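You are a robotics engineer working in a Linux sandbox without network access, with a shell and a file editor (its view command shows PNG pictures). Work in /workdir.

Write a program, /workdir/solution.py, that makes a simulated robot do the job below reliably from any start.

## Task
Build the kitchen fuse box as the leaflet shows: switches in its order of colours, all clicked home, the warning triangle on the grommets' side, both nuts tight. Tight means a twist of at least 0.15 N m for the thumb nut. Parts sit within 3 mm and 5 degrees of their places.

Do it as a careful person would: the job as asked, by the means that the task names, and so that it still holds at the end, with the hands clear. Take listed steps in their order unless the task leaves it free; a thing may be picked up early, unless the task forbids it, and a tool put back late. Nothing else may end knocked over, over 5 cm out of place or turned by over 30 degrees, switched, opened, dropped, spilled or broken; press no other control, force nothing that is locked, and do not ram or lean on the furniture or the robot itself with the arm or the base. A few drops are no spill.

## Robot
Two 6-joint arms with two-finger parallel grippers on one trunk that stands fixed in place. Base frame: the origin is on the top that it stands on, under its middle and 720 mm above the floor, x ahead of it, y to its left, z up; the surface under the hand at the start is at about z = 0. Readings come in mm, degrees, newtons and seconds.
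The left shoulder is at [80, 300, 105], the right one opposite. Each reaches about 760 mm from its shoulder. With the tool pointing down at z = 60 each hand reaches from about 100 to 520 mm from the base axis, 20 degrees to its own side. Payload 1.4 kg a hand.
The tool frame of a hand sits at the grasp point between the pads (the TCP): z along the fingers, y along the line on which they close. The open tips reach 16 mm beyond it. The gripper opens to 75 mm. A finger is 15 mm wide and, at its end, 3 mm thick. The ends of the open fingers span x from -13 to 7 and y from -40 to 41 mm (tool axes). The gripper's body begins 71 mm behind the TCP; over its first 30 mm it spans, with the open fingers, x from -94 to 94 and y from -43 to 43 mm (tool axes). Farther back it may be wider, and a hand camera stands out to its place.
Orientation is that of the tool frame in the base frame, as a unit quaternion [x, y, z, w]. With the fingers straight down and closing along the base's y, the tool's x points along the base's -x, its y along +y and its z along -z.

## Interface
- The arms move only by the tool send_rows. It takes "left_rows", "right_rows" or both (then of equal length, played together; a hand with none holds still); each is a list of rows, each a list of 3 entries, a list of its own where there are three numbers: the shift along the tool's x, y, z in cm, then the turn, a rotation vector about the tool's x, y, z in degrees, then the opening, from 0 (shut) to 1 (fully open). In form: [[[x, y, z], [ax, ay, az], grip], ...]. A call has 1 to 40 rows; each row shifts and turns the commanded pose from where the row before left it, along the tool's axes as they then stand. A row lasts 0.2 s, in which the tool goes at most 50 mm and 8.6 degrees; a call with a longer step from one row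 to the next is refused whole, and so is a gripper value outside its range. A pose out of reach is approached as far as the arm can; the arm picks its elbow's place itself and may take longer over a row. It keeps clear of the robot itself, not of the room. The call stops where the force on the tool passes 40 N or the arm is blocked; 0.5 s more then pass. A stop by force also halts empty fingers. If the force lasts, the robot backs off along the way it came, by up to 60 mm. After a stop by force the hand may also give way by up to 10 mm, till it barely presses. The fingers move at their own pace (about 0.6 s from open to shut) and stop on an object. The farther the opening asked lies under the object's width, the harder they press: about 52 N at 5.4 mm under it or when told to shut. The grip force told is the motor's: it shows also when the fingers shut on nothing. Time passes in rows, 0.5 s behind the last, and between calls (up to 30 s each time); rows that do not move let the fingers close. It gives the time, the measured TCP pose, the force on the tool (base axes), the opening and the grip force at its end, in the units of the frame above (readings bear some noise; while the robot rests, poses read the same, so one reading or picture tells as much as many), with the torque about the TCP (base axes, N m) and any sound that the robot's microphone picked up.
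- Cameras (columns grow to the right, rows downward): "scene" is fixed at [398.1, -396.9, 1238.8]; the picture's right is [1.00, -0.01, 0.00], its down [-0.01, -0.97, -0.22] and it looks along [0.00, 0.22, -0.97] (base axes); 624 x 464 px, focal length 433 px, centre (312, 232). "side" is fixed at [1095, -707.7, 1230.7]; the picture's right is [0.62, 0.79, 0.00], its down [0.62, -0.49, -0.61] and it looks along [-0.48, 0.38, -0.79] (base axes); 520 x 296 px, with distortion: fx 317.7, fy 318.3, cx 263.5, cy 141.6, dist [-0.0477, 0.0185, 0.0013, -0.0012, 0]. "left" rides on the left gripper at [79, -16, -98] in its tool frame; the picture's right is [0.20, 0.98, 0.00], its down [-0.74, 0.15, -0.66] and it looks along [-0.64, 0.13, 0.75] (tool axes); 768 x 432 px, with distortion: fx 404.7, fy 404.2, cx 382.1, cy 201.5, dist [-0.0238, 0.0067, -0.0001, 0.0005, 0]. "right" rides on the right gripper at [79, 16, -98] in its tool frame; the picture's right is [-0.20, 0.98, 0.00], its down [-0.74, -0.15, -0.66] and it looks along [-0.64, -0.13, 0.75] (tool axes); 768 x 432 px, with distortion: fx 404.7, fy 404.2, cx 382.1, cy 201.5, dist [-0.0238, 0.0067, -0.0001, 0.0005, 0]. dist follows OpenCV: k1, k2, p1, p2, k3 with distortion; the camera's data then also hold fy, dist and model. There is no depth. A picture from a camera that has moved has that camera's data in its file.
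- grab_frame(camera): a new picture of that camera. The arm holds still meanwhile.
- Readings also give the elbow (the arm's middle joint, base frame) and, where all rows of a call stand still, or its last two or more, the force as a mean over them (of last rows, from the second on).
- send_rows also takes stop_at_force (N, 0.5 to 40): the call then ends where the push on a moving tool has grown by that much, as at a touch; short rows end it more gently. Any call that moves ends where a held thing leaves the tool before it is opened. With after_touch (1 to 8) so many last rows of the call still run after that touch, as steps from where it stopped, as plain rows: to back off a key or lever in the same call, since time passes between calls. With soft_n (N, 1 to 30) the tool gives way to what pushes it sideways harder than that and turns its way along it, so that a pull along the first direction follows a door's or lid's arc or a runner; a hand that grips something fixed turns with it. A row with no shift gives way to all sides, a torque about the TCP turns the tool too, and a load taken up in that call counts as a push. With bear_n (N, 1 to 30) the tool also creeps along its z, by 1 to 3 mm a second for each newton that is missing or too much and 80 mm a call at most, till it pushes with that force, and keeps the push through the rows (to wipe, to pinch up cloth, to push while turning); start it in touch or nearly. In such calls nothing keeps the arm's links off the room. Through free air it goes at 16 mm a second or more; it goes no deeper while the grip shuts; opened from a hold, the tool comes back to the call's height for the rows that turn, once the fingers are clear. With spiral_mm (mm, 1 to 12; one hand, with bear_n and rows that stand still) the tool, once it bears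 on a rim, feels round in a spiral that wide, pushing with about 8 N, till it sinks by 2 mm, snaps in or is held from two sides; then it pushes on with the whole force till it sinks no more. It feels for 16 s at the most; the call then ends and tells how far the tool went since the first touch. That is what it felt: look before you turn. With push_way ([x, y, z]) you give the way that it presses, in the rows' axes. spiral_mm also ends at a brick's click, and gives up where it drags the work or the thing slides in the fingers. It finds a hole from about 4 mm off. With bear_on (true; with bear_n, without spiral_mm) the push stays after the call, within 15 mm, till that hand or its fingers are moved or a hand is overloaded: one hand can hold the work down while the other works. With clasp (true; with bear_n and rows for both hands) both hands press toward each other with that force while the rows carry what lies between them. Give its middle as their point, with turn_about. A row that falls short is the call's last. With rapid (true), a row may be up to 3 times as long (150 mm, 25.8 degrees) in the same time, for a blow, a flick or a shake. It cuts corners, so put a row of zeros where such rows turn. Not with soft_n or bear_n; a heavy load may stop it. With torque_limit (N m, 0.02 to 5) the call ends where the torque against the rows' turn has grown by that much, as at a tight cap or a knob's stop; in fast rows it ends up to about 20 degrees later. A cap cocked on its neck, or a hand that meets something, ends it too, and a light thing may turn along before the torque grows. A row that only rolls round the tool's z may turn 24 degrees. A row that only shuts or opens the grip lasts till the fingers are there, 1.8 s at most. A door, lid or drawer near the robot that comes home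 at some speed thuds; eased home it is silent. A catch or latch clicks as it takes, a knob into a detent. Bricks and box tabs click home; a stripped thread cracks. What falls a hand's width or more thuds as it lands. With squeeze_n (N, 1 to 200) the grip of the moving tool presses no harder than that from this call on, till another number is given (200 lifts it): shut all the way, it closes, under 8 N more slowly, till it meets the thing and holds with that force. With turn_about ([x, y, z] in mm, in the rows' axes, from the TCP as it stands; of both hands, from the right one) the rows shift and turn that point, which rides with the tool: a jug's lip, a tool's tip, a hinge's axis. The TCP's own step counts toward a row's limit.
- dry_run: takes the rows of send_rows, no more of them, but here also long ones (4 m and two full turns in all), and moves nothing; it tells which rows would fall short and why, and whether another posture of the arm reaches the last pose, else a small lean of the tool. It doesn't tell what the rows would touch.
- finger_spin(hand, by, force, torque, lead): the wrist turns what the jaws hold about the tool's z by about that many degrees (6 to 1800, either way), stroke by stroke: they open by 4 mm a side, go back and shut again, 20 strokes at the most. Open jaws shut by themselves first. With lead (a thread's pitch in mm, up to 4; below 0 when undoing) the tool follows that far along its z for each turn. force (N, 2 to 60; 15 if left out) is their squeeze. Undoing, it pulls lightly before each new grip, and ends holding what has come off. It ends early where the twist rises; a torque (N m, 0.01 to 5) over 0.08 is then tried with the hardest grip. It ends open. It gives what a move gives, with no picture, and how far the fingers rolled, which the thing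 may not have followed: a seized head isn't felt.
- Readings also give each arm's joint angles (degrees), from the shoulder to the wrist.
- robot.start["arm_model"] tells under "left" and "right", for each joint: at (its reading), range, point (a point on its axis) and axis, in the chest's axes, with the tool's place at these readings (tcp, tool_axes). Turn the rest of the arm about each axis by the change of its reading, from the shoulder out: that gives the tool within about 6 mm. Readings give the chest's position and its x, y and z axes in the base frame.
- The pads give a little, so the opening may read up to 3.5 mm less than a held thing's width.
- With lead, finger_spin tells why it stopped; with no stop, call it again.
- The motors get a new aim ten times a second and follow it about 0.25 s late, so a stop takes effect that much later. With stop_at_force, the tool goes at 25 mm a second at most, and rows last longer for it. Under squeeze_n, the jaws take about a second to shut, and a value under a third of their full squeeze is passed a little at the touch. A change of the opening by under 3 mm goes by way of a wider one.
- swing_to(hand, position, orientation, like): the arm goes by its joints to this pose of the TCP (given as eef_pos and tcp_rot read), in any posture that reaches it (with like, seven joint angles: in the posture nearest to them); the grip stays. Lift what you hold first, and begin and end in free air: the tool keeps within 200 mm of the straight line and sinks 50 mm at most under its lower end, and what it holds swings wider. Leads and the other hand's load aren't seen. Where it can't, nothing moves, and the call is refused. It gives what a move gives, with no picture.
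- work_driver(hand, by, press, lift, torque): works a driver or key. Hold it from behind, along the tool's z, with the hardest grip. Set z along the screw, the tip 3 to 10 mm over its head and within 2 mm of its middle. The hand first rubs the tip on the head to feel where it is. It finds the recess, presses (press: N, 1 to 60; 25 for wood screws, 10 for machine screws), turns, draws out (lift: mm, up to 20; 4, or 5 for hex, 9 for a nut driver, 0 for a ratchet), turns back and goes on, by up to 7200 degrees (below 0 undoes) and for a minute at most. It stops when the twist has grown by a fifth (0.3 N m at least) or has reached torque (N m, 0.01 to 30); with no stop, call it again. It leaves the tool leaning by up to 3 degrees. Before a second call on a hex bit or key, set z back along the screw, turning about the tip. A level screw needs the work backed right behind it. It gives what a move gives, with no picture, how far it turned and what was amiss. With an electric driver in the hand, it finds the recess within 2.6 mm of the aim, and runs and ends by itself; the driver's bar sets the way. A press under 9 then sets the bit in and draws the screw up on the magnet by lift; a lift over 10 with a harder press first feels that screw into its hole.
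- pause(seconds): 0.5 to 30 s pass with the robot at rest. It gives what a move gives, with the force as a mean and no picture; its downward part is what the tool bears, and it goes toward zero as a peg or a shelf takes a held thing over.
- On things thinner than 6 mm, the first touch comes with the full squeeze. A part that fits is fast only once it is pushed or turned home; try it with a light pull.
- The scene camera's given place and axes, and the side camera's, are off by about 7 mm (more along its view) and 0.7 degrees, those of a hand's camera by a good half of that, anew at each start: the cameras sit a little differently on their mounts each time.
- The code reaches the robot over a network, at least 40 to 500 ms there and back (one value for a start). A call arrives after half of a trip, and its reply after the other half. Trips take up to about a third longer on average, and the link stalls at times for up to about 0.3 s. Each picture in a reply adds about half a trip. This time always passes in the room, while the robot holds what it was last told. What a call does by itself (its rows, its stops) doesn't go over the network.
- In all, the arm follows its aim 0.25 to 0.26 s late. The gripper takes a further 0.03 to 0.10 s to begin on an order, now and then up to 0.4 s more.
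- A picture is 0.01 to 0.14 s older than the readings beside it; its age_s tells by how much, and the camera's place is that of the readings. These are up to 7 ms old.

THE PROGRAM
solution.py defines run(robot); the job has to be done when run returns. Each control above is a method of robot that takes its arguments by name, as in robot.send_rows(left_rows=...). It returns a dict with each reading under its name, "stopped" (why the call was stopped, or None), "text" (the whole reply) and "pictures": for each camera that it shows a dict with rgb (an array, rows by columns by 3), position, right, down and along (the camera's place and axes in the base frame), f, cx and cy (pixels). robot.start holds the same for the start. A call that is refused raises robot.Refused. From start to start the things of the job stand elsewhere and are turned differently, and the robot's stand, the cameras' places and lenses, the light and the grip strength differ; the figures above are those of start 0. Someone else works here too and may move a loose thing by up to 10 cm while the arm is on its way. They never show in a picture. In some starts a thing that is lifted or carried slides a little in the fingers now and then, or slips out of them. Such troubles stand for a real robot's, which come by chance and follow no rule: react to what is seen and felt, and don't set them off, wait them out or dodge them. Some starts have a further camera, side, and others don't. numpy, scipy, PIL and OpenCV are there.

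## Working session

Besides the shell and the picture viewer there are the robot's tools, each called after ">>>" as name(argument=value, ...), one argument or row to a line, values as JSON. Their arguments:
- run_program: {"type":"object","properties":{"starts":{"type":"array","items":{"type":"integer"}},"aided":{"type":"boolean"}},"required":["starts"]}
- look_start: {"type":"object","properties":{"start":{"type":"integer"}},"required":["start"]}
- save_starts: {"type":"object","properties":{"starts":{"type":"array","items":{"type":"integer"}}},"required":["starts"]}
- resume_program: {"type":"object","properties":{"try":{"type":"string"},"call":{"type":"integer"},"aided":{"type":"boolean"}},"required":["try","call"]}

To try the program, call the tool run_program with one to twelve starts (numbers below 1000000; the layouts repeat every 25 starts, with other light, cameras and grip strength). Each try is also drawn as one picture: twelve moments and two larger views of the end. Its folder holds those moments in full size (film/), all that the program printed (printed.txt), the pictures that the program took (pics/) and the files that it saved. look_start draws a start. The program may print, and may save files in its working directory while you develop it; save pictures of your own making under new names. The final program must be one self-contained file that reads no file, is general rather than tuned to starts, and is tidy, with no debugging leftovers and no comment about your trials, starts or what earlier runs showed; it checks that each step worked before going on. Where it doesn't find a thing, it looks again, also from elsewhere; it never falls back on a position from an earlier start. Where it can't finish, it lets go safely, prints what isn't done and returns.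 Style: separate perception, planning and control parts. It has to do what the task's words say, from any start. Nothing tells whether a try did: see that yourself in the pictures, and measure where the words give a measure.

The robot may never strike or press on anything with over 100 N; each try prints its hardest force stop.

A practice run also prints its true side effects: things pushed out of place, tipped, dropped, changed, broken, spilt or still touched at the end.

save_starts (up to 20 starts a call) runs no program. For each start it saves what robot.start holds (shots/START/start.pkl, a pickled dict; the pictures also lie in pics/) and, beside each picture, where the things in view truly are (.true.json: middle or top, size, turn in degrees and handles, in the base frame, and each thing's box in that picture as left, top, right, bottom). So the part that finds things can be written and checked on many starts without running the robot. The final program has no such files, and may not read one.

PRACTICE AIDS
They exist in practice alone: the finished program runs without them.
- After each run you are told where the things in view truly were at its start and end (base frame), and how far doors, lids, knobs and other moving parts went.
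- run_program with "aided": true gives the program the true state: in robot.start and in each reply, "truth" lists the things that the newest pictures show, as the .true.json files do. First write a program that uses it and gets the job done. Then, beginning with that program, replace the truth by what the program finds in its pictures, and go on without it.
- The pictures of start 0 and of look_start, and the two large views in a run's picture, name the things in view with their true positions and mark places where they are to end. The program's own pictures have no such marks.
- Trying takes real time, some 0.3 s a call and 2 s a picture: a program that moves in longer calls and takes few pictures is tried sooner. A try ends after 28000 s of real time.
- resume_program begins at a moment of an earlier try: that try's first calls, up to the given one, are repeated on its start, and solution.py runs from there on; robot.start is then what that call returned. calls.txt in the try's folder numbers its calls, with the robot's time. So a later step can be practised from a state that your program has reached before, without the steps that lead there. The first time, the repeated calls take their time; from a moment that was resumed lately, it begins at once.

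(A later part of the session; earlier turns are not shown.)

```bash
cd /workdir; ls; ls src dev runs; wc -l src/*.py
```

```text
dev
pics
runs
shots
solution.py
src
start0
view
dev:
D.json
base.py
body.pkl
boxes.pkl
build.sh
cal7.pkl
cam.py
core.py
crop.py
dims.py
env.py
fit1.pkl
fitkin.py
init.pkl
kin.py
lib.py
maps.py
mont.py
obs6.pkl
pmodels.py
rec.py
sfm.py
sfm2.out
sfm2.py
show.py
t1.py
t10.py
t11.py
t12.py
t13.py
t2.py
t3.py
t4.py
t5.py
t6.py
t7.py
t8.py
t9.py
tdiag.py
tp.py
tpall.sh
x1.py
x2.py
x_h.py
x_rec.py

runs:
003_start0
004_start0
005_start0
006_start0
007_start0
008_start0
009_start0
010_start0
011_start0
012_start0

src:
00_head.py
10_geometry.py
15_kinematics.py
20_models.py
25_kit.py
30_views.py
35_fitting.py
45_space.py
47_transfer.py
50_arm.py
   13 src/00_head.py
  227 src/10_geometry.py
   82 src/15_kinematics.py
  189 src/20_models.py
  163 src/25_kit.py
  247 src/30_views.py
  246 src/35_fitting.py
  151 src/45_space.py
  209 src/47_transfer.py
  149 src/50_arm.py
 1676 total
```

```bash
cd /workdir; cat src/00_head.py src/10_geometry.py src/15_kinematics.py
```

```text
"""Builds the kitchen fuse box of the leaflet with a two-armed robot.

Lengths are in mm and angles in degrees unless told otherwise. Poses are 4 x 4 matrices, twists are
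(shift in mm, rotation vector in radians).
"""
import functools
import itertools

import cv2
import numpy as np
from scipy.sparse.csgraph import dijkstra
from scipy.spatial.transform import Rotation


# ======================================================================================================
# Geometry
# ======================================================================================================


def turn(axis, degrees):
    """Pose that turns about an axis through the origin; the axis is 'x', 'y', 'z' or a vector."""
    direction = np.eye(3)['xyz'.index(axis)] if isinstance(axis, str) else unit(axis)
    return from_twist(np.r_[0, 0, 0, direction * np.radians(degrees)])


def shift(x=0.0, y=0.0, z=0.0):
    pose = np.eye(4)
    pose[:3, 3] = x, y, z
    return pose


def planar(x, y, yaw, z=0.0):
    return shift(x, y, z) @ turn('z', yaw)


def yaw_of(pose):
    return float(np.degrees(np.arctan2(pose[1, 0], pose[0, 0])))


def unit(vector):
    vector = np.asarray(vector, float)
    return vector / np.maximum(np.linalg.norm(vector, axis=-1, keepdims=True), 1e-12)


def inverse(pose):
    result = np.eye(4)
    result[:3, :3] = pose[:3, :3].T
    result[:3, 3] = -pose[:3, :3].T @ pose[:3, 3]
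    return result


def apply(pose, points):
    """Points as a pose places them; an array of poses gives an array of point sets."""
    offset = pose[:3, 3] if pose.ndim == 2 else pose[..., None, :3, 3]
    return np.asarray(points, float) @ pose[..., :3, :3].swapaxes(-1, -2) + offset


def from_twist(twist):
    pose = np.eye(4)
    pose[:3, :3] = cv2.Rodrigues(np.array(twist[3:], float))[0]
    pose[:3, 3] = twist[:3]
    return pose


def to_twist(pose):
    return np.r_[pose[:3, 3], Rotation.from_matrix(pose[:3, :3]).as_rotvec()]


def gap(a, b):
    """Distance and angle between two poses."""
    cosine = (np.trace(a[:3, :3].T @ b[:3, :3]) - 1) / 2
    return float(np.linalg.norm(a[:3, 3] - b[:3, 3])), float(np.degrees(np.arccos(np.clip(cosine, -1, 1))))


def about(point, pose):
    """The same turn, about an axis through a point."""
    return shift(*point) @ pose @ shift(*np.negative(point))


def adjoint(pose):
    """Matrix that takes a twist in the pose's own frame to the frame that the pose is given in."""
    result = np.zeros((6, 6))
    result[:3, :3] = result[3:, 3:] = pose[:3, :3]
    result[:3, 3:] = np.cross(pose[:3, 3], pose[:3, :3].T).T
    return result


def frame(axes, origin):
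    """Pose from three nearly orthogonal axes, given as rows."""
    u, _, v = np.linalg.svd(np.array(axes, float).T)
    pose = shift(*origin)
    pose[:3, :3] = u @ v
    return pose


DOWN = turn('y', 180)


class Solid:
    """Convex body between two polygons with equally many corners."""

    def __init__(self, low, high, colour, smooth=False, sharp=True):
        count = len(low)
        self.corners = np.vstack([low, high]).astype(float)
        self.colour = np.array(colour, float)
        ring = np.arange(count)
        after = (ring + 1) % count
        faces = [ring, ring + count] + [np.array([i, j, j + count, i + count]) for i, j in zip(ring, after)]
        middle = self.corners.mean(0)
        normals = []
        for face in faces:
            points = self.corners[face] - middle
            normal = unit(np.cross(points, np.roll(points, -1, 0)).sum(0))
            normals.append(normal * np.sign(normal @ points.mean(0)))
        self.normals = np.array(normals)
        self.offsets = (self.corners @ self.normals.T).max(0)
        self.faces = faces
        self.decal = np.linalg.norm(self.corners[:count] - self.corners[count:], axis=1).max() < 0.2
        # An edge is (corner, corner, face, face, shows only as an outline).
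        self.edges = [(i + count, j + count, 1, i + 2, False) for i, j in zip(ring, after)] if sharp else []
        if sharp and not self.decal:
            self.edges += [(i, j, 0, i + 2, False) for i, j in zip(ring, after)]
            self.edges += [(j, j + count, i + 2, j + 2, smooth) for i, j in zip(ring, after)]


def prism(axis, outline, start, end, colour, **style):
    """Outline, given in the other two axes, drawn out along an axis."""
    index = 'xyz'.index(axis)
    outline = np.array(outline, float)
    return Solid(np.insert(outline, index, start, 1), np.insert(outline, index, end, 1), colour, **style)


def rectangle(us, vs):
    return [(us[0], vs[0]), (us[1], vs[0]), (us[1], vs[1]), (us[0], vs[1])]


def block(xs, ys, zs, colour, **style):
    return prism('z', rectangle(xs, ys), *zs, colour, **style)


def cylinder(centre, radius, span, colour, axis='z', sides=12):
    angles = (np.arange(sides) + 0.5) * 2 * np.pi / sides
    radius = radius * 2 / (1 + np.cos(np.pi / sides))
    return prism(axis, centre + radius * np.c_[np.cos(angles), np.sin(angles)], *span, colour, smooth=True)


def both(half):
    return -half, half


class Shape:
    """A set of solids, with sample points along its edges and on its faces."""

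    def __init__(self, solids, pitch=3.0):
        self.solids = solids
        self.pitch = pitch
        self.normals = np.vstack([s.normals for s in solids])
        self.offsets = np.concatenate([s.offsets for s in solids])
        sizes = [len(s.normals) for s in solids]
        self.starts = np.r_[0, np.cumsum(sizes)[:-1]]
        self.colours = np.repeat([s.colour for s in solids], sizes, 0)
        self.corners = np.vstack([s.corners for s in solids])
        self.low, self.high = self.corners.min(0), self.corners.max(0)
        self.middle = (self.low + self.high) / 2
        self.radius = float(np.linalg.norm(self.high - self.middle))
        self.bounds = np.array([[s.corners.min(0), s.corners.max(0)] for s in solids])

    def edges(self):
        """Points on the edges, with direction, the normals of both faces and the outline flag."""
        rows = []
        for solid in self.solids:
            for i, j, f, g, smooth in solid.edges:
                a, b = solid.corners[i], solid.corners[j]
                count = max(1, round(np.linalg.norm(b - a) / self.pitch))
                rows += [np.r_[a + (b - a) * (k + 0.5) / count, unit(b - a), solid.normals[f], solid.normals[g], smooth]
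                         for k in range(count)]
        rows = np.array(rows).reshape(-1, 13)
        rows = rows[self.distance(rows[:, :3]) > -0.12]
        return rows[:, :3], rows[:, 3:6], rows[:, 6:9], rows[:, 9:12], rows[:, 12] > 0

    def skin(self):
        """Evenly spread points on the surface, the corners among them."""
        pitch = max(6.0, self.radius / 9)
        points = [self.corners]
        for solid in self.solids:
            for a, b, c, d in (solid.corners[face] for face in solid.faces if len(face) == 4):
                u, v = (np.linspace(0, 1, int(np.linalg.norm(end - a) / pitch) + 2) for end in (b, d))
                u, v = (w.reshape(-1, 1) for w in np.meshgrid(u, v))
                points.append((1 - v) * (a + u * (b - a)) + v * (d + u * (c - d)))
        points = np.vstack(points)
        points = points[np.argsort(-np.abs((points - self.middle) / (self.high - self.low)).sum(1), kind='stable')]
        return points[np.unique(np.rint(points / pitch), axis=0, return_index=True)[1]]

    def _planes(self):
        """The bounding planes of the solids that have volume, in one array for each number of faces."""
        groups = {}
        for solid in self.solids:
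            if not solid.decal:
                groups.setdefault(len(solid.normals), []).append(np.c_[solid.normals, -solid.offsets])
        return [np.array(group, np.float32) for group in groups.values()]

    def distance(self, points):
        """Signed distance of points from the shape; a little too small near edges."""
        columns = np.vstack([points.T, np.ones(len(points))], dtype=np.float32)
        return np.min([(planes @ columns).max(1).min(0) for planes in self._planes], 0)

    def cast(self, origin, rays):
        """For each ray the distance to the first hit (inf for none) and the face that is hit."""
        depth = np.full(len(rays), np.inf)
        face = np.zeros(len(rays), int)
        centres = self.bounds.mean(1) - origin
        radii = np.linalg.norm(self.bounds[:, 1] - self.bounds[:, 0], axis=1) / 2
        near = (centres ** 2).sum(1) - (rays @ centres.T) ** 2 < radii ** 2
        for solid, start, passing in zip(self.solids, self.starts, near.T):
            which = np.flatnonzero(passing)
            if not len(which):
                continue
            slope = rays[which] @ solid.normals.T
            slope[slope == 0] = 1e-12
            reach = (solid.offsets - solid.normals @ origin) / slope
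            entries = np.where(slope < 0, reach, -np.inf)
            entry = entries.max(1)
            hit = (entry < np.where(slope > 0, reach, np.inf).min(1)) & (entry > 0) & (entry < depth[which])
            depth[which[hit]] = entry[hit]
            face[which[hit]] = start + entries[hit].argmax(1)
        return depth, face

class Thing:
    """A shape at a pose."""

    def __init__(self, shape, pose):
        self.shape, self.pose = shape, pose

    @property
    def middle(self):
        return apply(self.pose, self.shape.middle)



class Kinematics:
    """One arm's geometry: a turret, three parallel joints and two wrist joints whose axes meet."""

    USED = [0, 1, 3, 4, 5, 6]

    def __init__(self, start, side):
        model = start['arm_model'][side]
        chest = frame(start['chest axes'], start['chest position'])
        self.side = side
        self.home = np.array(model['at'], float)[self.USED]
        self.limits = np.array(model['range'], float)[self.USED]
        self.points = apply(chest, np.array(model['point'])[self.USED])
        self.axes = unit(np.array(model['axis'])[self.USED] @ chest[:3, :3].T)
        self.tool = chest @ frame(model['tool_axes'], model['tcp'])
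        self.base = self.points[0] * [1, 1, 0]
        along = np.linalg.lstsq(np.c_[self.axes[4], -self.axes[5]], self.points[5] - self.points[4], rcond=None)[0]
        self.wrist = self.points[4] + along[0] * self.axes[4]
        self.radial = np.cross(self.axes[1], self.axes[0])
        self.screws = np.zeros((6, 4, 4))
        self.screws[:, :3, :3], self.screws[:, :3, 3] = np.cross(np.eye(3), self.axes[:, None]), np.cross(self.points, self.axes)

    def chain(self, joints):
        """Tool poses, points on the joint axes and the axes, for an array of postures."""
        angles = np.radians(np.asarray(joints, float) - self.home)[..., None, None]
        motions = np.eye(4) + np.sin(angles) * self.screws + (1 - np.cos(angles)) * (self.screws @ self.screws)
        for index in range(1, 6):
            motions[..., index, :, :] = motions[..., index - 1, :, :] @ motions[..., index, :, :]
        points, axes = (motions[..., :3, :3] @ vectors[..., None] for vectors in (self.points, self.axes))
        return motions[..., 5, :, :] @ self.tool, points[..., 0] + motions[..., :3, 3], axes[..., 0]

    def forward(self, joints):
        return self.chain(joints)[0]

    def jacobian(self, joints):
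        """Twist of the tool in its own frame for each degree of each joint."""
        tool, points, axes = self.chain(joints)
        rotation = tool[:3, :3].T
        return np.radians(np.vstack([rotation @ np.cross(axes, tool[:3, 3] - points).T, rotation @ axes.T]))

    def solve(self, poses):
        """Postures for an array of tool poses, with the elbow up; NaN where there is none."""
        def angle(axis, a, b):
            return np.arctan2((np.cross(a, b) * axis).sum(-1), (a * b).sum(-1) - (a * axis).sum(-1) * (b * axis).sum(-1))

        def rotated(axis, by, vector):
            by = by[..., None]
            parallel = (vector * axis).sum(-1, keepdims=True) * axis
            return parallel + (vector - parallel) * np.cos(by) + np.cross(axis, vector) * np.sin(by)

        def flat(vector):
            return vector @ self.radial + 1j * (vector @ up)

        up, pitch, yaw, roll = self.axes[[0, 1, 4, 5]]
        motion = np.asarray(poses) @ inverse(self.tool)
        wrist = motion[..., :3, :3] @ self.wrist + motion[..., :3, 3] - self.base
        first = angle(up, self.wrist - self.base, wrist)
        wrist, new_roll, rolled = (rotated(up, -first, v) for v in (wrist, motion[..., :3, :3] @ roll, motion[..., :3, :3] @ yaw))
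        new_yaw = unit(np.cross(new_roll, pitch)) * np.sign(np.cross(roll, pitch) @ yaw)
        bend = angle(pitch, yaw, new_yaw)
        fifth = angle(new_yaw, rotated(pitch, bend, roll), new_roll)
        sixth = angle(new_roll, new_yaw, rolled)
        upper, fore = flat(self.points[2] - self.points[1]), flat(self.points[3] - self.points[2])
        goal = flat(wrist + self.base - self.points[1]) + flat(self.points[3] - self.wrist) * np.exp(-1j * bend)
        cosine = (abs(goal) ** 2 - abs(upper) ** 2 - abs(fore) ** 2) / (2 * abs(upper * fore))
        third = np.arccos(np.where(np.abs(cosine) < 1, cosine, np.nan)) + np.angle(fore / upper)
        second = np.angle(upper + fore * np.exp(-1j * np.nan_to_num(third))) - np.angle(goal)
        steps = np.stack([first, second, third, bend - second - third, fifth, sixth], -1)
        return (self.home + np.degrees(steps) + 180) % 360 - 180

    def leeway(self, joints):
        """Degrees left to the nearest joint limit; negative where there is no posture."""
        return np.nan_to_num(np.minimum(joints - self.limits[:, 0], self.limits[:, 1] - joints).min(-1), nan=-90)

    def weight(self, joints):
        """Rough torque of the arm's own weight on each joint, in N m."""
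        tool, points, axes = self.chain(joints)
        masses = np.array([1.0, 0.9, 0.4, 0.4, 0.8])
        centres = np.array([points[1:3].mean(0), points[2:4].mean(0), points[4], points[5], apply(tool, [-44, 0, -100])])
        torques = np.einsum('mjk,jk->mj', np.cross(centres[:, None] - points, [0, 0, -9.81e-3]), axes)
        return masses @ np.tril(torques, 1)
```

```bash
cd /workdir; cat src/20_models.py src/25_kit.py
```

```text
# ======================================================================================================
# Models of the parts and of the hand
#
# A part's origin is the middle of its underside. In the box's frame x runs along the rail, from the
# main switch to the last breaker, and y points from the grommets to the bars.
# ======================================================================================================

WOOD = (190, 155, 120)
DARK_WOOD = (135, 108, 84)
WHITE = (250, 240, 236)
GREY = (190, 186, 191)
STEEL = (105, 102, 104)
SLATE = (88, 86, 94)
BLACK = (48, 46, 47)
PITCH_BLACK = (12, 11, 11)
GLASS = (143, 127, 110)
BRASS = (160, 118, 50)
COPPER = (135, 66, 33)
TEAL = (55, 155, 162)
RED = (215, 48, 42)
ORANGE = (262, 132, 50)
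YELLOW = (262, 200, 55)
GREEN = (85, 165, 88)
DEEP_GREEN = (45, 105, 45)
BLUE = (60, 103, 205)
DEEP_BLUE = (28, 60, 145)
PURPLE = (126, 73, 180)

FLOOR = 15.0
WALL_TOP = 36.0
POCKETS = ((-25.0, 64.0), (55.0, 64.0))
NOTCHES = ((-55.0, -83.5), (0.0, -83.5))
STUDS = ((-85.0, 64.0), (85.0, -64.0))
STUD_TOP = 99.0
SHOULDER = 48.0
NOSE_TOP = 72.5
SOCKET_Y = -35.1
COVER_TOP = 51.0
COLLAR_TOP = 67.5
NUT_HEIGHT = 15.0
STAND_SLOPE = 33.5


def decal(xs, ys, height, colour):
    return block(xs, ys, (height, height + 0.1), colour)


def base_shape():
    span = (FLOOR, WALL_TOP)
    solids = [block(both(113), both(94.5), (0, 12), DARK_WOOD), block(both(105), both(85), (12, FLOOR), GREY),
              block(both(105), (82, 85), span, GREY), block(both(90.5), both(11.8), (FLOOR, FLOOR + 1), STEEL)]
    cuts = [-105] + [x + side for x, _ in NOTCHES for side in both(12.6)] + [105]
    solids += [block(cuts[i:i + 2], (-85, -82), span, GREY) for i in (0, 2, 4)]
    for side in (-1, 1):
        stop = [(side * x, z) for x, z in ((90.5, FLOOR), (98.3, FLOOR), (98.3, 45), (92.2, 45), (90.5, 40))]
        solids += [block((side * 102, side * 105), both(85), span, GREY), prism('y', stop, *both(21), BLACK),
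                   block(both(90.5), (side * 11.8, side * 18), (FLOOR, 22.2), STEEL)]
    for centre in STUDS:
        solids += [cylinder(centre, 6.1, (FLOOR, 85), GREY), cylinder(centre, 2.6, (85, STUD_TOP), BRASS, sides=8)]
    for (x, y), colour in zip(POCKETS, (DEEP_BLUE, DEEP_GREEN)):
        solids.append(decal((x - 30.7, x + 30.7), (y - 7.8, y + 7.8), FLOOR, colour))
        for side in (-1, 1):
            solids += [block((x - 32.7, x + 32.7), (y + side * 7.8, y + side * 9.8), (FLOOR, 21), GREY),
                       block((x + side * 30.7, x + side * 32.7), (y - 7.8, y + 7.8), (FLOOR, 21), GREY)]
    return Shape(solids, 4)


def module_body(poles):
    xs = both(9 * poles - 0.3)
    solids = [block(xs, both(41), (6, SHOULDER), WHITE), block(xs, (-41, -18), (0, 6), WHITE), block(xs, (18, 41), (0, 6), WHITE)]
    for x in 18 * (np.arange(poles) - (poles - 1) / 2):
        solids += [cylinder((x, y), 3.6, (SHOULDER, SHOULDER + 0.1), SLATE, sides=8) for y in (-27.6, 32.1)]
        solids.append(decal((x - 4.5, x + 4.5), (SOCKET_Y - 2.6, SOCKET_Y + 2.6), SHOULDER, STEEL))
    return solids


def switch_shape(colour, poles=1):
    half = 9 * poles - 0.3
    return Shape(module_body(poles) + [
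        block(both(half), both(22.5), (SHOULDER, NOSE_TOP), WHITE),
        decal(both(half - 0.5), (15.5, 21.4), NOSE_TOP, colour),
        decal(both(half - 1.8), (-18.7, -1), NOSE_TOP, BLACK),
        block(both(half - 1.8), (-17, -8.5), (NOSE_TOP, 79.5), colour)])


def surge_base_shape():
    solids = module_body(1)
    for side in (-1, 1):
        clip = [(side * y, z) for y, z in ((19.5, SHOULDER), (22.7, SHOULDER), (22.7, 57), (21, 57), (19.5, 53.5))]
        solids += [prism('x', clip, *both(8.7), WHITE), decal(both(3), (side * 9, side * 11), SHOULDER, COPPER)]
    return Shape(solids)


def cartridge_shape():
    return Shape([block(both(8.5), both(19), (0, 24), TEAL), decal(both(4.1), both(5.1), 24, WHITE)], 2)


def bar_shape(colour):
    screws = [cylinder((9 * (i - 2.5), 0), 2.8, (22.2, 22.3), GREY, sides=8) for i in range(6)]
    return Shape([block(both(30), both(7), (0, 16), colour), block(both(27), both(3.9), (16, 22.2), BRASS)] + screws, 2)


def grommet_shape():
    cheeks = [block(both(15.9), (side * 2.05, side * 6.45), (0, 20.3), BLACK) for side in (-1, 1)]
    return Shape(cheeks + [block(both(11.8), both(2.05), (0, 20.3), BLACK)], 2)


def comb_shape():
    tooth = np.array([(-3, 8.8), (3, 8.8), (3, 1.8), (1.1, 0), (-1.1, 0), (-3, 1.8)])
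    teeth = [prism('y', tooth + (18 * (i - 2.5), 0), *both(0.7), COPPER) for i in range(6)]
    return Shape([block(both(52.7), both(4.6), (8.8, 13.5), SLATE), block(both(9.8), both(4.8), (13.5, 25.6), SLATE)] + teeth, 2)


def cover_shape():
    top, inner = (COVER_TOP - 2, COVER_TOP), (90.2, 23.8)
    solids = [prism('z', [(-58, -78), (-25.5, -78), (-41.8, -49)], COVER_TOP, COVER_TOP + 0.1, YELLOW)]
    solids += [cylinder(centre, 4, (COVER_TOP, COVER_TOP + 0.1), STEEL) for centre in STUDS]
    for side in (-1, 1):
        solids += [block(both(104.8), (side * inner[1], side * 85), top, WHITE),
                   block((side * inner[0], side * 104.8), both(inner[1]), top, WHITE),
                   block(both(104.8), (side * 82.5, side * 85), (0, top[0]), WHITE),
                   block((side * 102.3, side * 104.8), both(85), (0, top[0]), WHITE),
                   block(both(93.6), (side * inner[1], side * 27.2), (COVER_TOP, COLLAR_TOP), WHITE),
                   block((side * inner[0], side * 93.6), both(inner[1]), (COVER_TOP, COLLAR_TOP), WHITE)]
    return Shape(solids, 4)


def nut_shape():
    return Shape([cylinder((0, 0), 12.1, (0, NUT_HEIGHT), BLACK, sides=20),
                  cylinder((0, 0), 3.1, (NUT_HEIGHT, NUT_HEIGHT + 0.1), PITCH_BLACK)], 2)


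def window_shape():
    return Shape([block(both(94.6), both(27.1), (4.5, 6.7), GLASS), block(both(19.2), both(5.1), (6.7, 17.5), GREY)])


def holder_shape():
    return Shape([block(both(59), both(14), (0, 12), WOOD), decal(both(52), both(2), 12, PITCH_BLACK)])


def stand_shape(width, length):
    """A leaflet on its sloping stand; the origin is the middle of its lower edge and it rises along y."""
    depth, height = length * np.cos(np.radians(STAND_SLOPE)), length * np.sin(np.radians(STAND_SLOPE))
    return Shape([prism('x', [(0, 0), (depth, height), (depth, height + 4), (-2, 4)], *both(width / 2), WHITE),
                  prism('x', [(6, 0), (depth, 0), (depth, height - 4)], *both(width / 2 - 8), WHITE, sharp=False)], 8)


def rod(start, end, radius):
    """A round bar between two points, as a thing."""
    along = unit(end - start)
    across = unit(np.cross(along, [0.3, 0.9, 0.1]))
    shape = Shape([cylinder((0, 0), radius, (0, np.linalg.norm(end - start)), SLATE, sides=8)])
    return Thing(shape, frame([across, np.cross(along, across), along], start))


# A finger's sections in the tool's frame: z, its back edge's x, and its inner and outer face's distance from the pad.
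FINGER = np.array([(-66, -82, 3, 26), (-47.7, -63.5, 3.1, 22.7), (-6.5, -25.9, 0.3, 5.7), (6, -15, -0.2, 4.2), (16, -5.7, -0.2, 2.1)])
FINGER_FRONT = 5.5
PAD = np.array([-1.0, 0.0, 12.0])
FULL_OPENING = 75.3


@functools.lru_cache(maxsize=200)
def hand_shape(opening):
    """Fingers and gripper body in the tool's frame, the pads this far apart."""
    solids = [block((-94, 8), both(opening / 2 + 36), (-100, -63), BLACK, sharp=False)]
    for side in (-1, 1):
        rings = [[(x, side * (opening / 2 + y), z) for x, y in rectangle((back, FINGER_FRONT), (inner, outer))]
                 for z, back, inner, outer in FINGER]
        solids += [Solid(b, a, BLACK, sharp=b[0][2] > -40) for a, b in zip(rings, rings[1:])]
    return Shape(solids)


@functools.lru_cache(maxsize=200)
def hand_hull(opening, pitch=3.0):
    """Balls (x, y, z, radius) that cover the hand and its camera, with more room to spare away from the tips."""
    balls = [(88, y, -108, 27) for y in both(17)] + [(45, 0, -120, 25), (-44, 0, -125, 42), (-44, 0, -195, 65)]
    balls += [(x, y, -80, 19) for x in np.linspace(-80, -4, 5) for y in np.linspace(-34, 34, 4)]
    z = FINGER[-1, 0]
    while z > FINGER[0, 0] - 5:
        back, inner, outer = (np.interp(z, FINGER[:, 0], column) for column in FINGER.T[1:])
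        step = pitch + (16 - z) / 10
        spare = np.clip((4 - z) * 0.07, 0, 4)
        balls += [(x, side * (opening / 2 + y), z, spare) for side in (-1, 1) for y in (max(inner, spare), outer)
                  for x in np.linspace(back, FINGER_FRONT, int((FINGER_FRONT - back) / step) + 2)]
        z -= step
    return np.array(balls)


# ======================================================================================================
# The kit: kinds of parts, how they can be held, and their seats in the leaflet's order
# ======================================================================================================

PITCHES = (0, 11, -11, 22, -22, 33, -33, 45, -45, 55, -55, 66, -66, 78, -78, 90, -90,
           102, -102, 114, -114, 125, -125, 135, -135, 147, -147, 158, -158, 169, -169, 180)


class Grasp:
    """A pose of the tool in a part's frame, with the part's width there and a cost: the lower, the surer.

    A weak grasp lies too far from the part's middle to lift it, but will do to drag it.
    """

    def __init__(self, pose, width, cost=0.0, weak=False):
        self.pose, self.width, self.cost, self.weak = pose, width, cost, weak
        self.back = shift(z=-20)

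    @property
    def slant(self):
        """Degrees between the fingers and the part's own way down."""
        return float(np.degrees(np.arccos(np.clip(-self.pose[2, 2], -1, 1))))

    def opening(self, spare):
        return min(self.width + spare, FULL_OPENING)


def pinches(axis, width, spots, cost=0.0, pitches=PITCHES, weak=False):
    """Grasps that close along an axis with the pads on the spots, from both sides and pitched about that axis."""
    facing = {'x': turn('z', 90), 'y': np.eye(4), 'z': turn('x', 90)}[axis]
    return [Grasp(shift(*spot) @ facing @ turn('z', yaw) @ turn('y', -pitch) @ DOWN @ shift(*-PAD), width, cost, weak)
            for spot in spots for yaw in (0, 180) for pitch in pitches]


class Kind:
    """A kind of part. It may lie on the table turned by any of the tumbles, and looks the same turned by the twins."""

    def __init__(self, name, shape, key, grasps, tumbles=(), twins=(0,), count=1, stands=True):
        self.name, self.shape, self.key, self.count = name, shape, key, count
        self.twins = [turn('z', angle) for angle in twins]
        self.rests = [self._resting(rotation) for rotation in [np.eye(4)] + [turn(*tumble) for tumble in tumbles]]
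        self.steady = self.rests if stands else self.rests[1:]
        self._grasps = grasps

    def _resting(self, rotation):
        middle, corners = apply(rotation, self.shape.middle), apply(rotation, self.shape.corners)
        return shift(-middle[0], -middle[1], -corners[:, 2].min()) @ rotation

    def _room(self, pose, opening):
        hull = hand_hull(opening)
        return (self.shape.distance(apply(pose, hull[:, :3])) - hull[:, 3]).min()

    def grasps(self):
        """The grasps, raised a little where they graze the part or the table, that leave enough of both pads on the part."""
        pad = np.array([(x, 0, z) for z in np.arange(15.5, -6, -1) for x in np.arange(5, np.interp(z, *FINGER.T[:2]), -1)])
        rests = [rest @ twin for rest in self.rests for twin in self.twins[:2]]
        kept = []
        for grasp in self._grasps:
            downward = [rest for rest in rests if (rest @ grasp.pose)[2, 2] < -0.38]
            if not downward:
                continue
            pose, hull = grasp.pose, hand_hull(grasp.opening(5))
            for rest in downward:
                height = (apply(rest @ pose, hull[:, :3])[:, 2] - hull[:, 3]).min()
                if -3.5 < height < 1.5:
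                    pose = shift(*rest[2, :3] * (1.5 - height)) @ pose
            raised = (shift(z=rise) @ pose for rise in np.arange(0, 5, 0.7))
            pose = next((higher for higher in raised if self._room(higher, grasp.opening(5)) > 1.4), None)
            if pose is None:
                continue
            area = min((self.shape.distance(apply(pose, pad + [0, y, 0])) < 0).sum() for y in both(grasp.width / 2 - 1))
            if area > (3 if grasp.cost > 1 else 25):
                kept.append(Grasp(pose, grasp.width, grasp.cost + 60 / max(area, 25), grasp.weak))
                kept[-1].back = next(shift(z=-z) for z in range(20, 120, 6) if self._room(pose @ shift(z=-z), grasp.width / 2) > 7 or z > 110)
        return kept


class Seat:
    """Where a part of a kind belongs in the box, and the offsets from there by which it comes in, farthest first."""

    def __init__(self, kind, pose, entry, way='press'):
        self.kind, self.pose, self.way = kind, pose, way
        self.entry = [shift(*offset) for offset in entry]
        self.part = None


def module_grasps(poles, top):
    sideways = pinches('x', 18 * poles - 0.6, [(0, 10, 62), (0, 0, 40)] if top > 60 else [(0, 0, 38)], 0.5, PITCHES[:13])
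    return sideways + pinches('z', SHOULDER, [(0, y, SHOULDER / 2) for y in both(34)], 0.8)


def switch_kind(name, colour, poles):
    nose = pinches('y', 45, [(x, 0, z) for x in (0, -2.5, 2.5) for z in (68, 63)], 0, PITCHES[:21])
    return Kind(name, switch_shape(colour, poles), colour, nose + module_grasps(poles, NOSE_TOP), [('y', 90), ('y', -90)])


def surge_base_kind():
    clips = pinches('y', 45.4, [(x, 0, 54) for x in (0, -2.5, 2.5)], 0, PITCHES[:21])
    return Kind('surge protector base', surge_base_shape(), WHITE, clips + module_grasps(1, 57), [('y', 90), ('y', -90)])


def bar_kind(name, colour):
    grasps = pinches('y', 14, [(0, 0, 12)]) + pinches('y', 14, [(x, 0, 12) for x in both(20)], 0.7, PITCHES[:9])
    grasps += pinches('x', 60, [(0, 0, 10)], 0.5) + pinches('z', 22.2, [(0, 0, 11.1)], 0.8)
    return Kind(name, bar_shape(colour), colour, grasps, [('x', 90), ('x', 180)], (0, 180))


def grommet_kind():
    grasps = pinches('y', 12.9, [(0, 0, 13)]) + pinches('x', 31.8, [(0, 0, 13)], 0.5) + pinches('z', 20.3, [(0, 0, 10.15)], 0.8)
    return Kind('cable grommet', grommet_shape(), BLACK, grasps, [('x', 90), ('y', 90)], (0, 180), 2)


def comb_kind():
    grasps = pinches('x', 19.6, [(0, 0, 20.5), (0, 0, 22.5)], 0, PITCHES[:23] + (51, -51, 58, -58))
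    grasps += pinches('y', 9.6, [(0, 0, 20.5)], 0, PITCHES[:9]) + pinches('z', 13.5, [(x, 0, 6.75) for x in (-45, -27, 27, 45)], 1.5)
    return Kind('busbar comb', comb_shape(), SLATE, grasps, [('x', 90)], (0, 180), stands=False)


def cartridge_kind():
    grasps = pinches('y', 38, [(x, 0, z) for x in (0, -2, 2) for z in (21, 19)], 0, PITCHES[:7])
    grasps += pinches('y', 38, [(0, 0, 15)]) + pinches('x', 17, [(0, 0, 15)], 0.5) + pinches('z', 24, [(0, 0, 12)], 0.8)
    return Kind('surge cartridge', cartridge_shape(), TEAL, grasps, [('y', 90), ('x', 90), ('x', 180)], (0, 180))


def cover_kind():
    grasps = [grasp for x in (0, -25, 25, -50, 50) for grasp in pinches('y', 54.4, [(x, 0, 60)], (x / 30) ** 2, PITCHES[:11])]
    grasps += pinches('x', 3.4, [(x, 0, 60) for x in both(91.9)], 0, PITCHES[:11], True)
    grasps += pinches('y', 54.4, [(x, 0, 60) for x in both(84)], 0, PITCHES[:11], True)
    return Kind('fuse box cover', cover_shape(), YELLOW, grasps)


def nut_kind():
    grasps = [Grasp(turn('z', angle) @ grasp.pose, grasp.width)
              for angle in range(0, 180, 20) for grasp in pinches('y', 24.2, [(0, 0, 8)], 0, PITCHES[:11])]
    return Kind('thumb nut', nut_shape(), BLACK, grasps, [], range(0, 360, 20), 2)


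def window_kind():
    grasps = pinches('y', 10.2, [(0, 0, 13)], 0, PITCHES[:11]) + pinches('x', 38.4, [(0, 0, 13)], 0.5, PITCHES[:11])
    grasps += pinches('y', 54.2, [(x, 0, 6) for x in both(70)], 0, PITCHES[:11], True)
    return Kind('clear window', window_shape(), GREY, grasps, [], (0, 180))


def leaflet_seats():
    """The seats of all parts, in the order of the leaflet's steps."""
    bars = bar_kind('blue neutral bar', DEEP_BLUE), bar_kind('green earth bar', DEEP_GREEN)
    seats = [Seat(kind, shift(*pocket, FLOOR), [(0, 0, 22), (0, 0, 10)]) for kind, pocket in zip(bars, POCKETS)]
    grommet, nut = grommet_kind(), nut_kind()
    seats += [Seat(grommet, shift(*notch, FLOOR), [(0, 0, 34), (0, 0, 25)]) for notch in NOTCHES]
    row = [switch_kind('red main switch', RED, 2), surge_base_kind(), switch_kind('black leakage switch', BLACK, 2)]
    row += [switch_kind(name + ' breaker', colour, 1) for name, colour in
            (('purple', PURPLE), ('blue', BLUE), ('yellow', YELLOW), ('orange', ORANGE), ('green', GREEN))]
    for kind, x in zip(row, (-72, -45, -18, 9, 27, 45, 63, 81)):
        seats.append(Seat(kind, shift(x, 0, FLOOR), [(12, 0, 42), (2.5, 0, 35)] if x > 60 else [(14, 0, 24), (2.5, 0, 12)], 'abut'))
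    seats.append(Seat(comb_kind(), shift(36, SOCKET_Y, FLOOR + SHOULDER - 8.8), [(0, -6, 24), (0, 0, 13)]))
    seats.append(Seat(cartridge_kind(), shift(-45, 0, FLOOR + SHOULDER), [(0, 0, 38), (0, 0, 28)]))
    seats.append(Seat(cover_kind(), shift(z=WALL_TOP), [(0, 0, 72), (0, 0, 22)]))
    seats += [Seat(nut, shift(*stud, WALL_TOP + COVER_TOP), [(0, 0, 24), (0, 0, 16)], 'screw') for stud in STUDS]
    seats.append(Seat(window_kind(), shift(z=WALL_TOP + COLLAR_TOP - 4.5), [(0, 0, 18), (0, 0, 9)]))
    return seats
```

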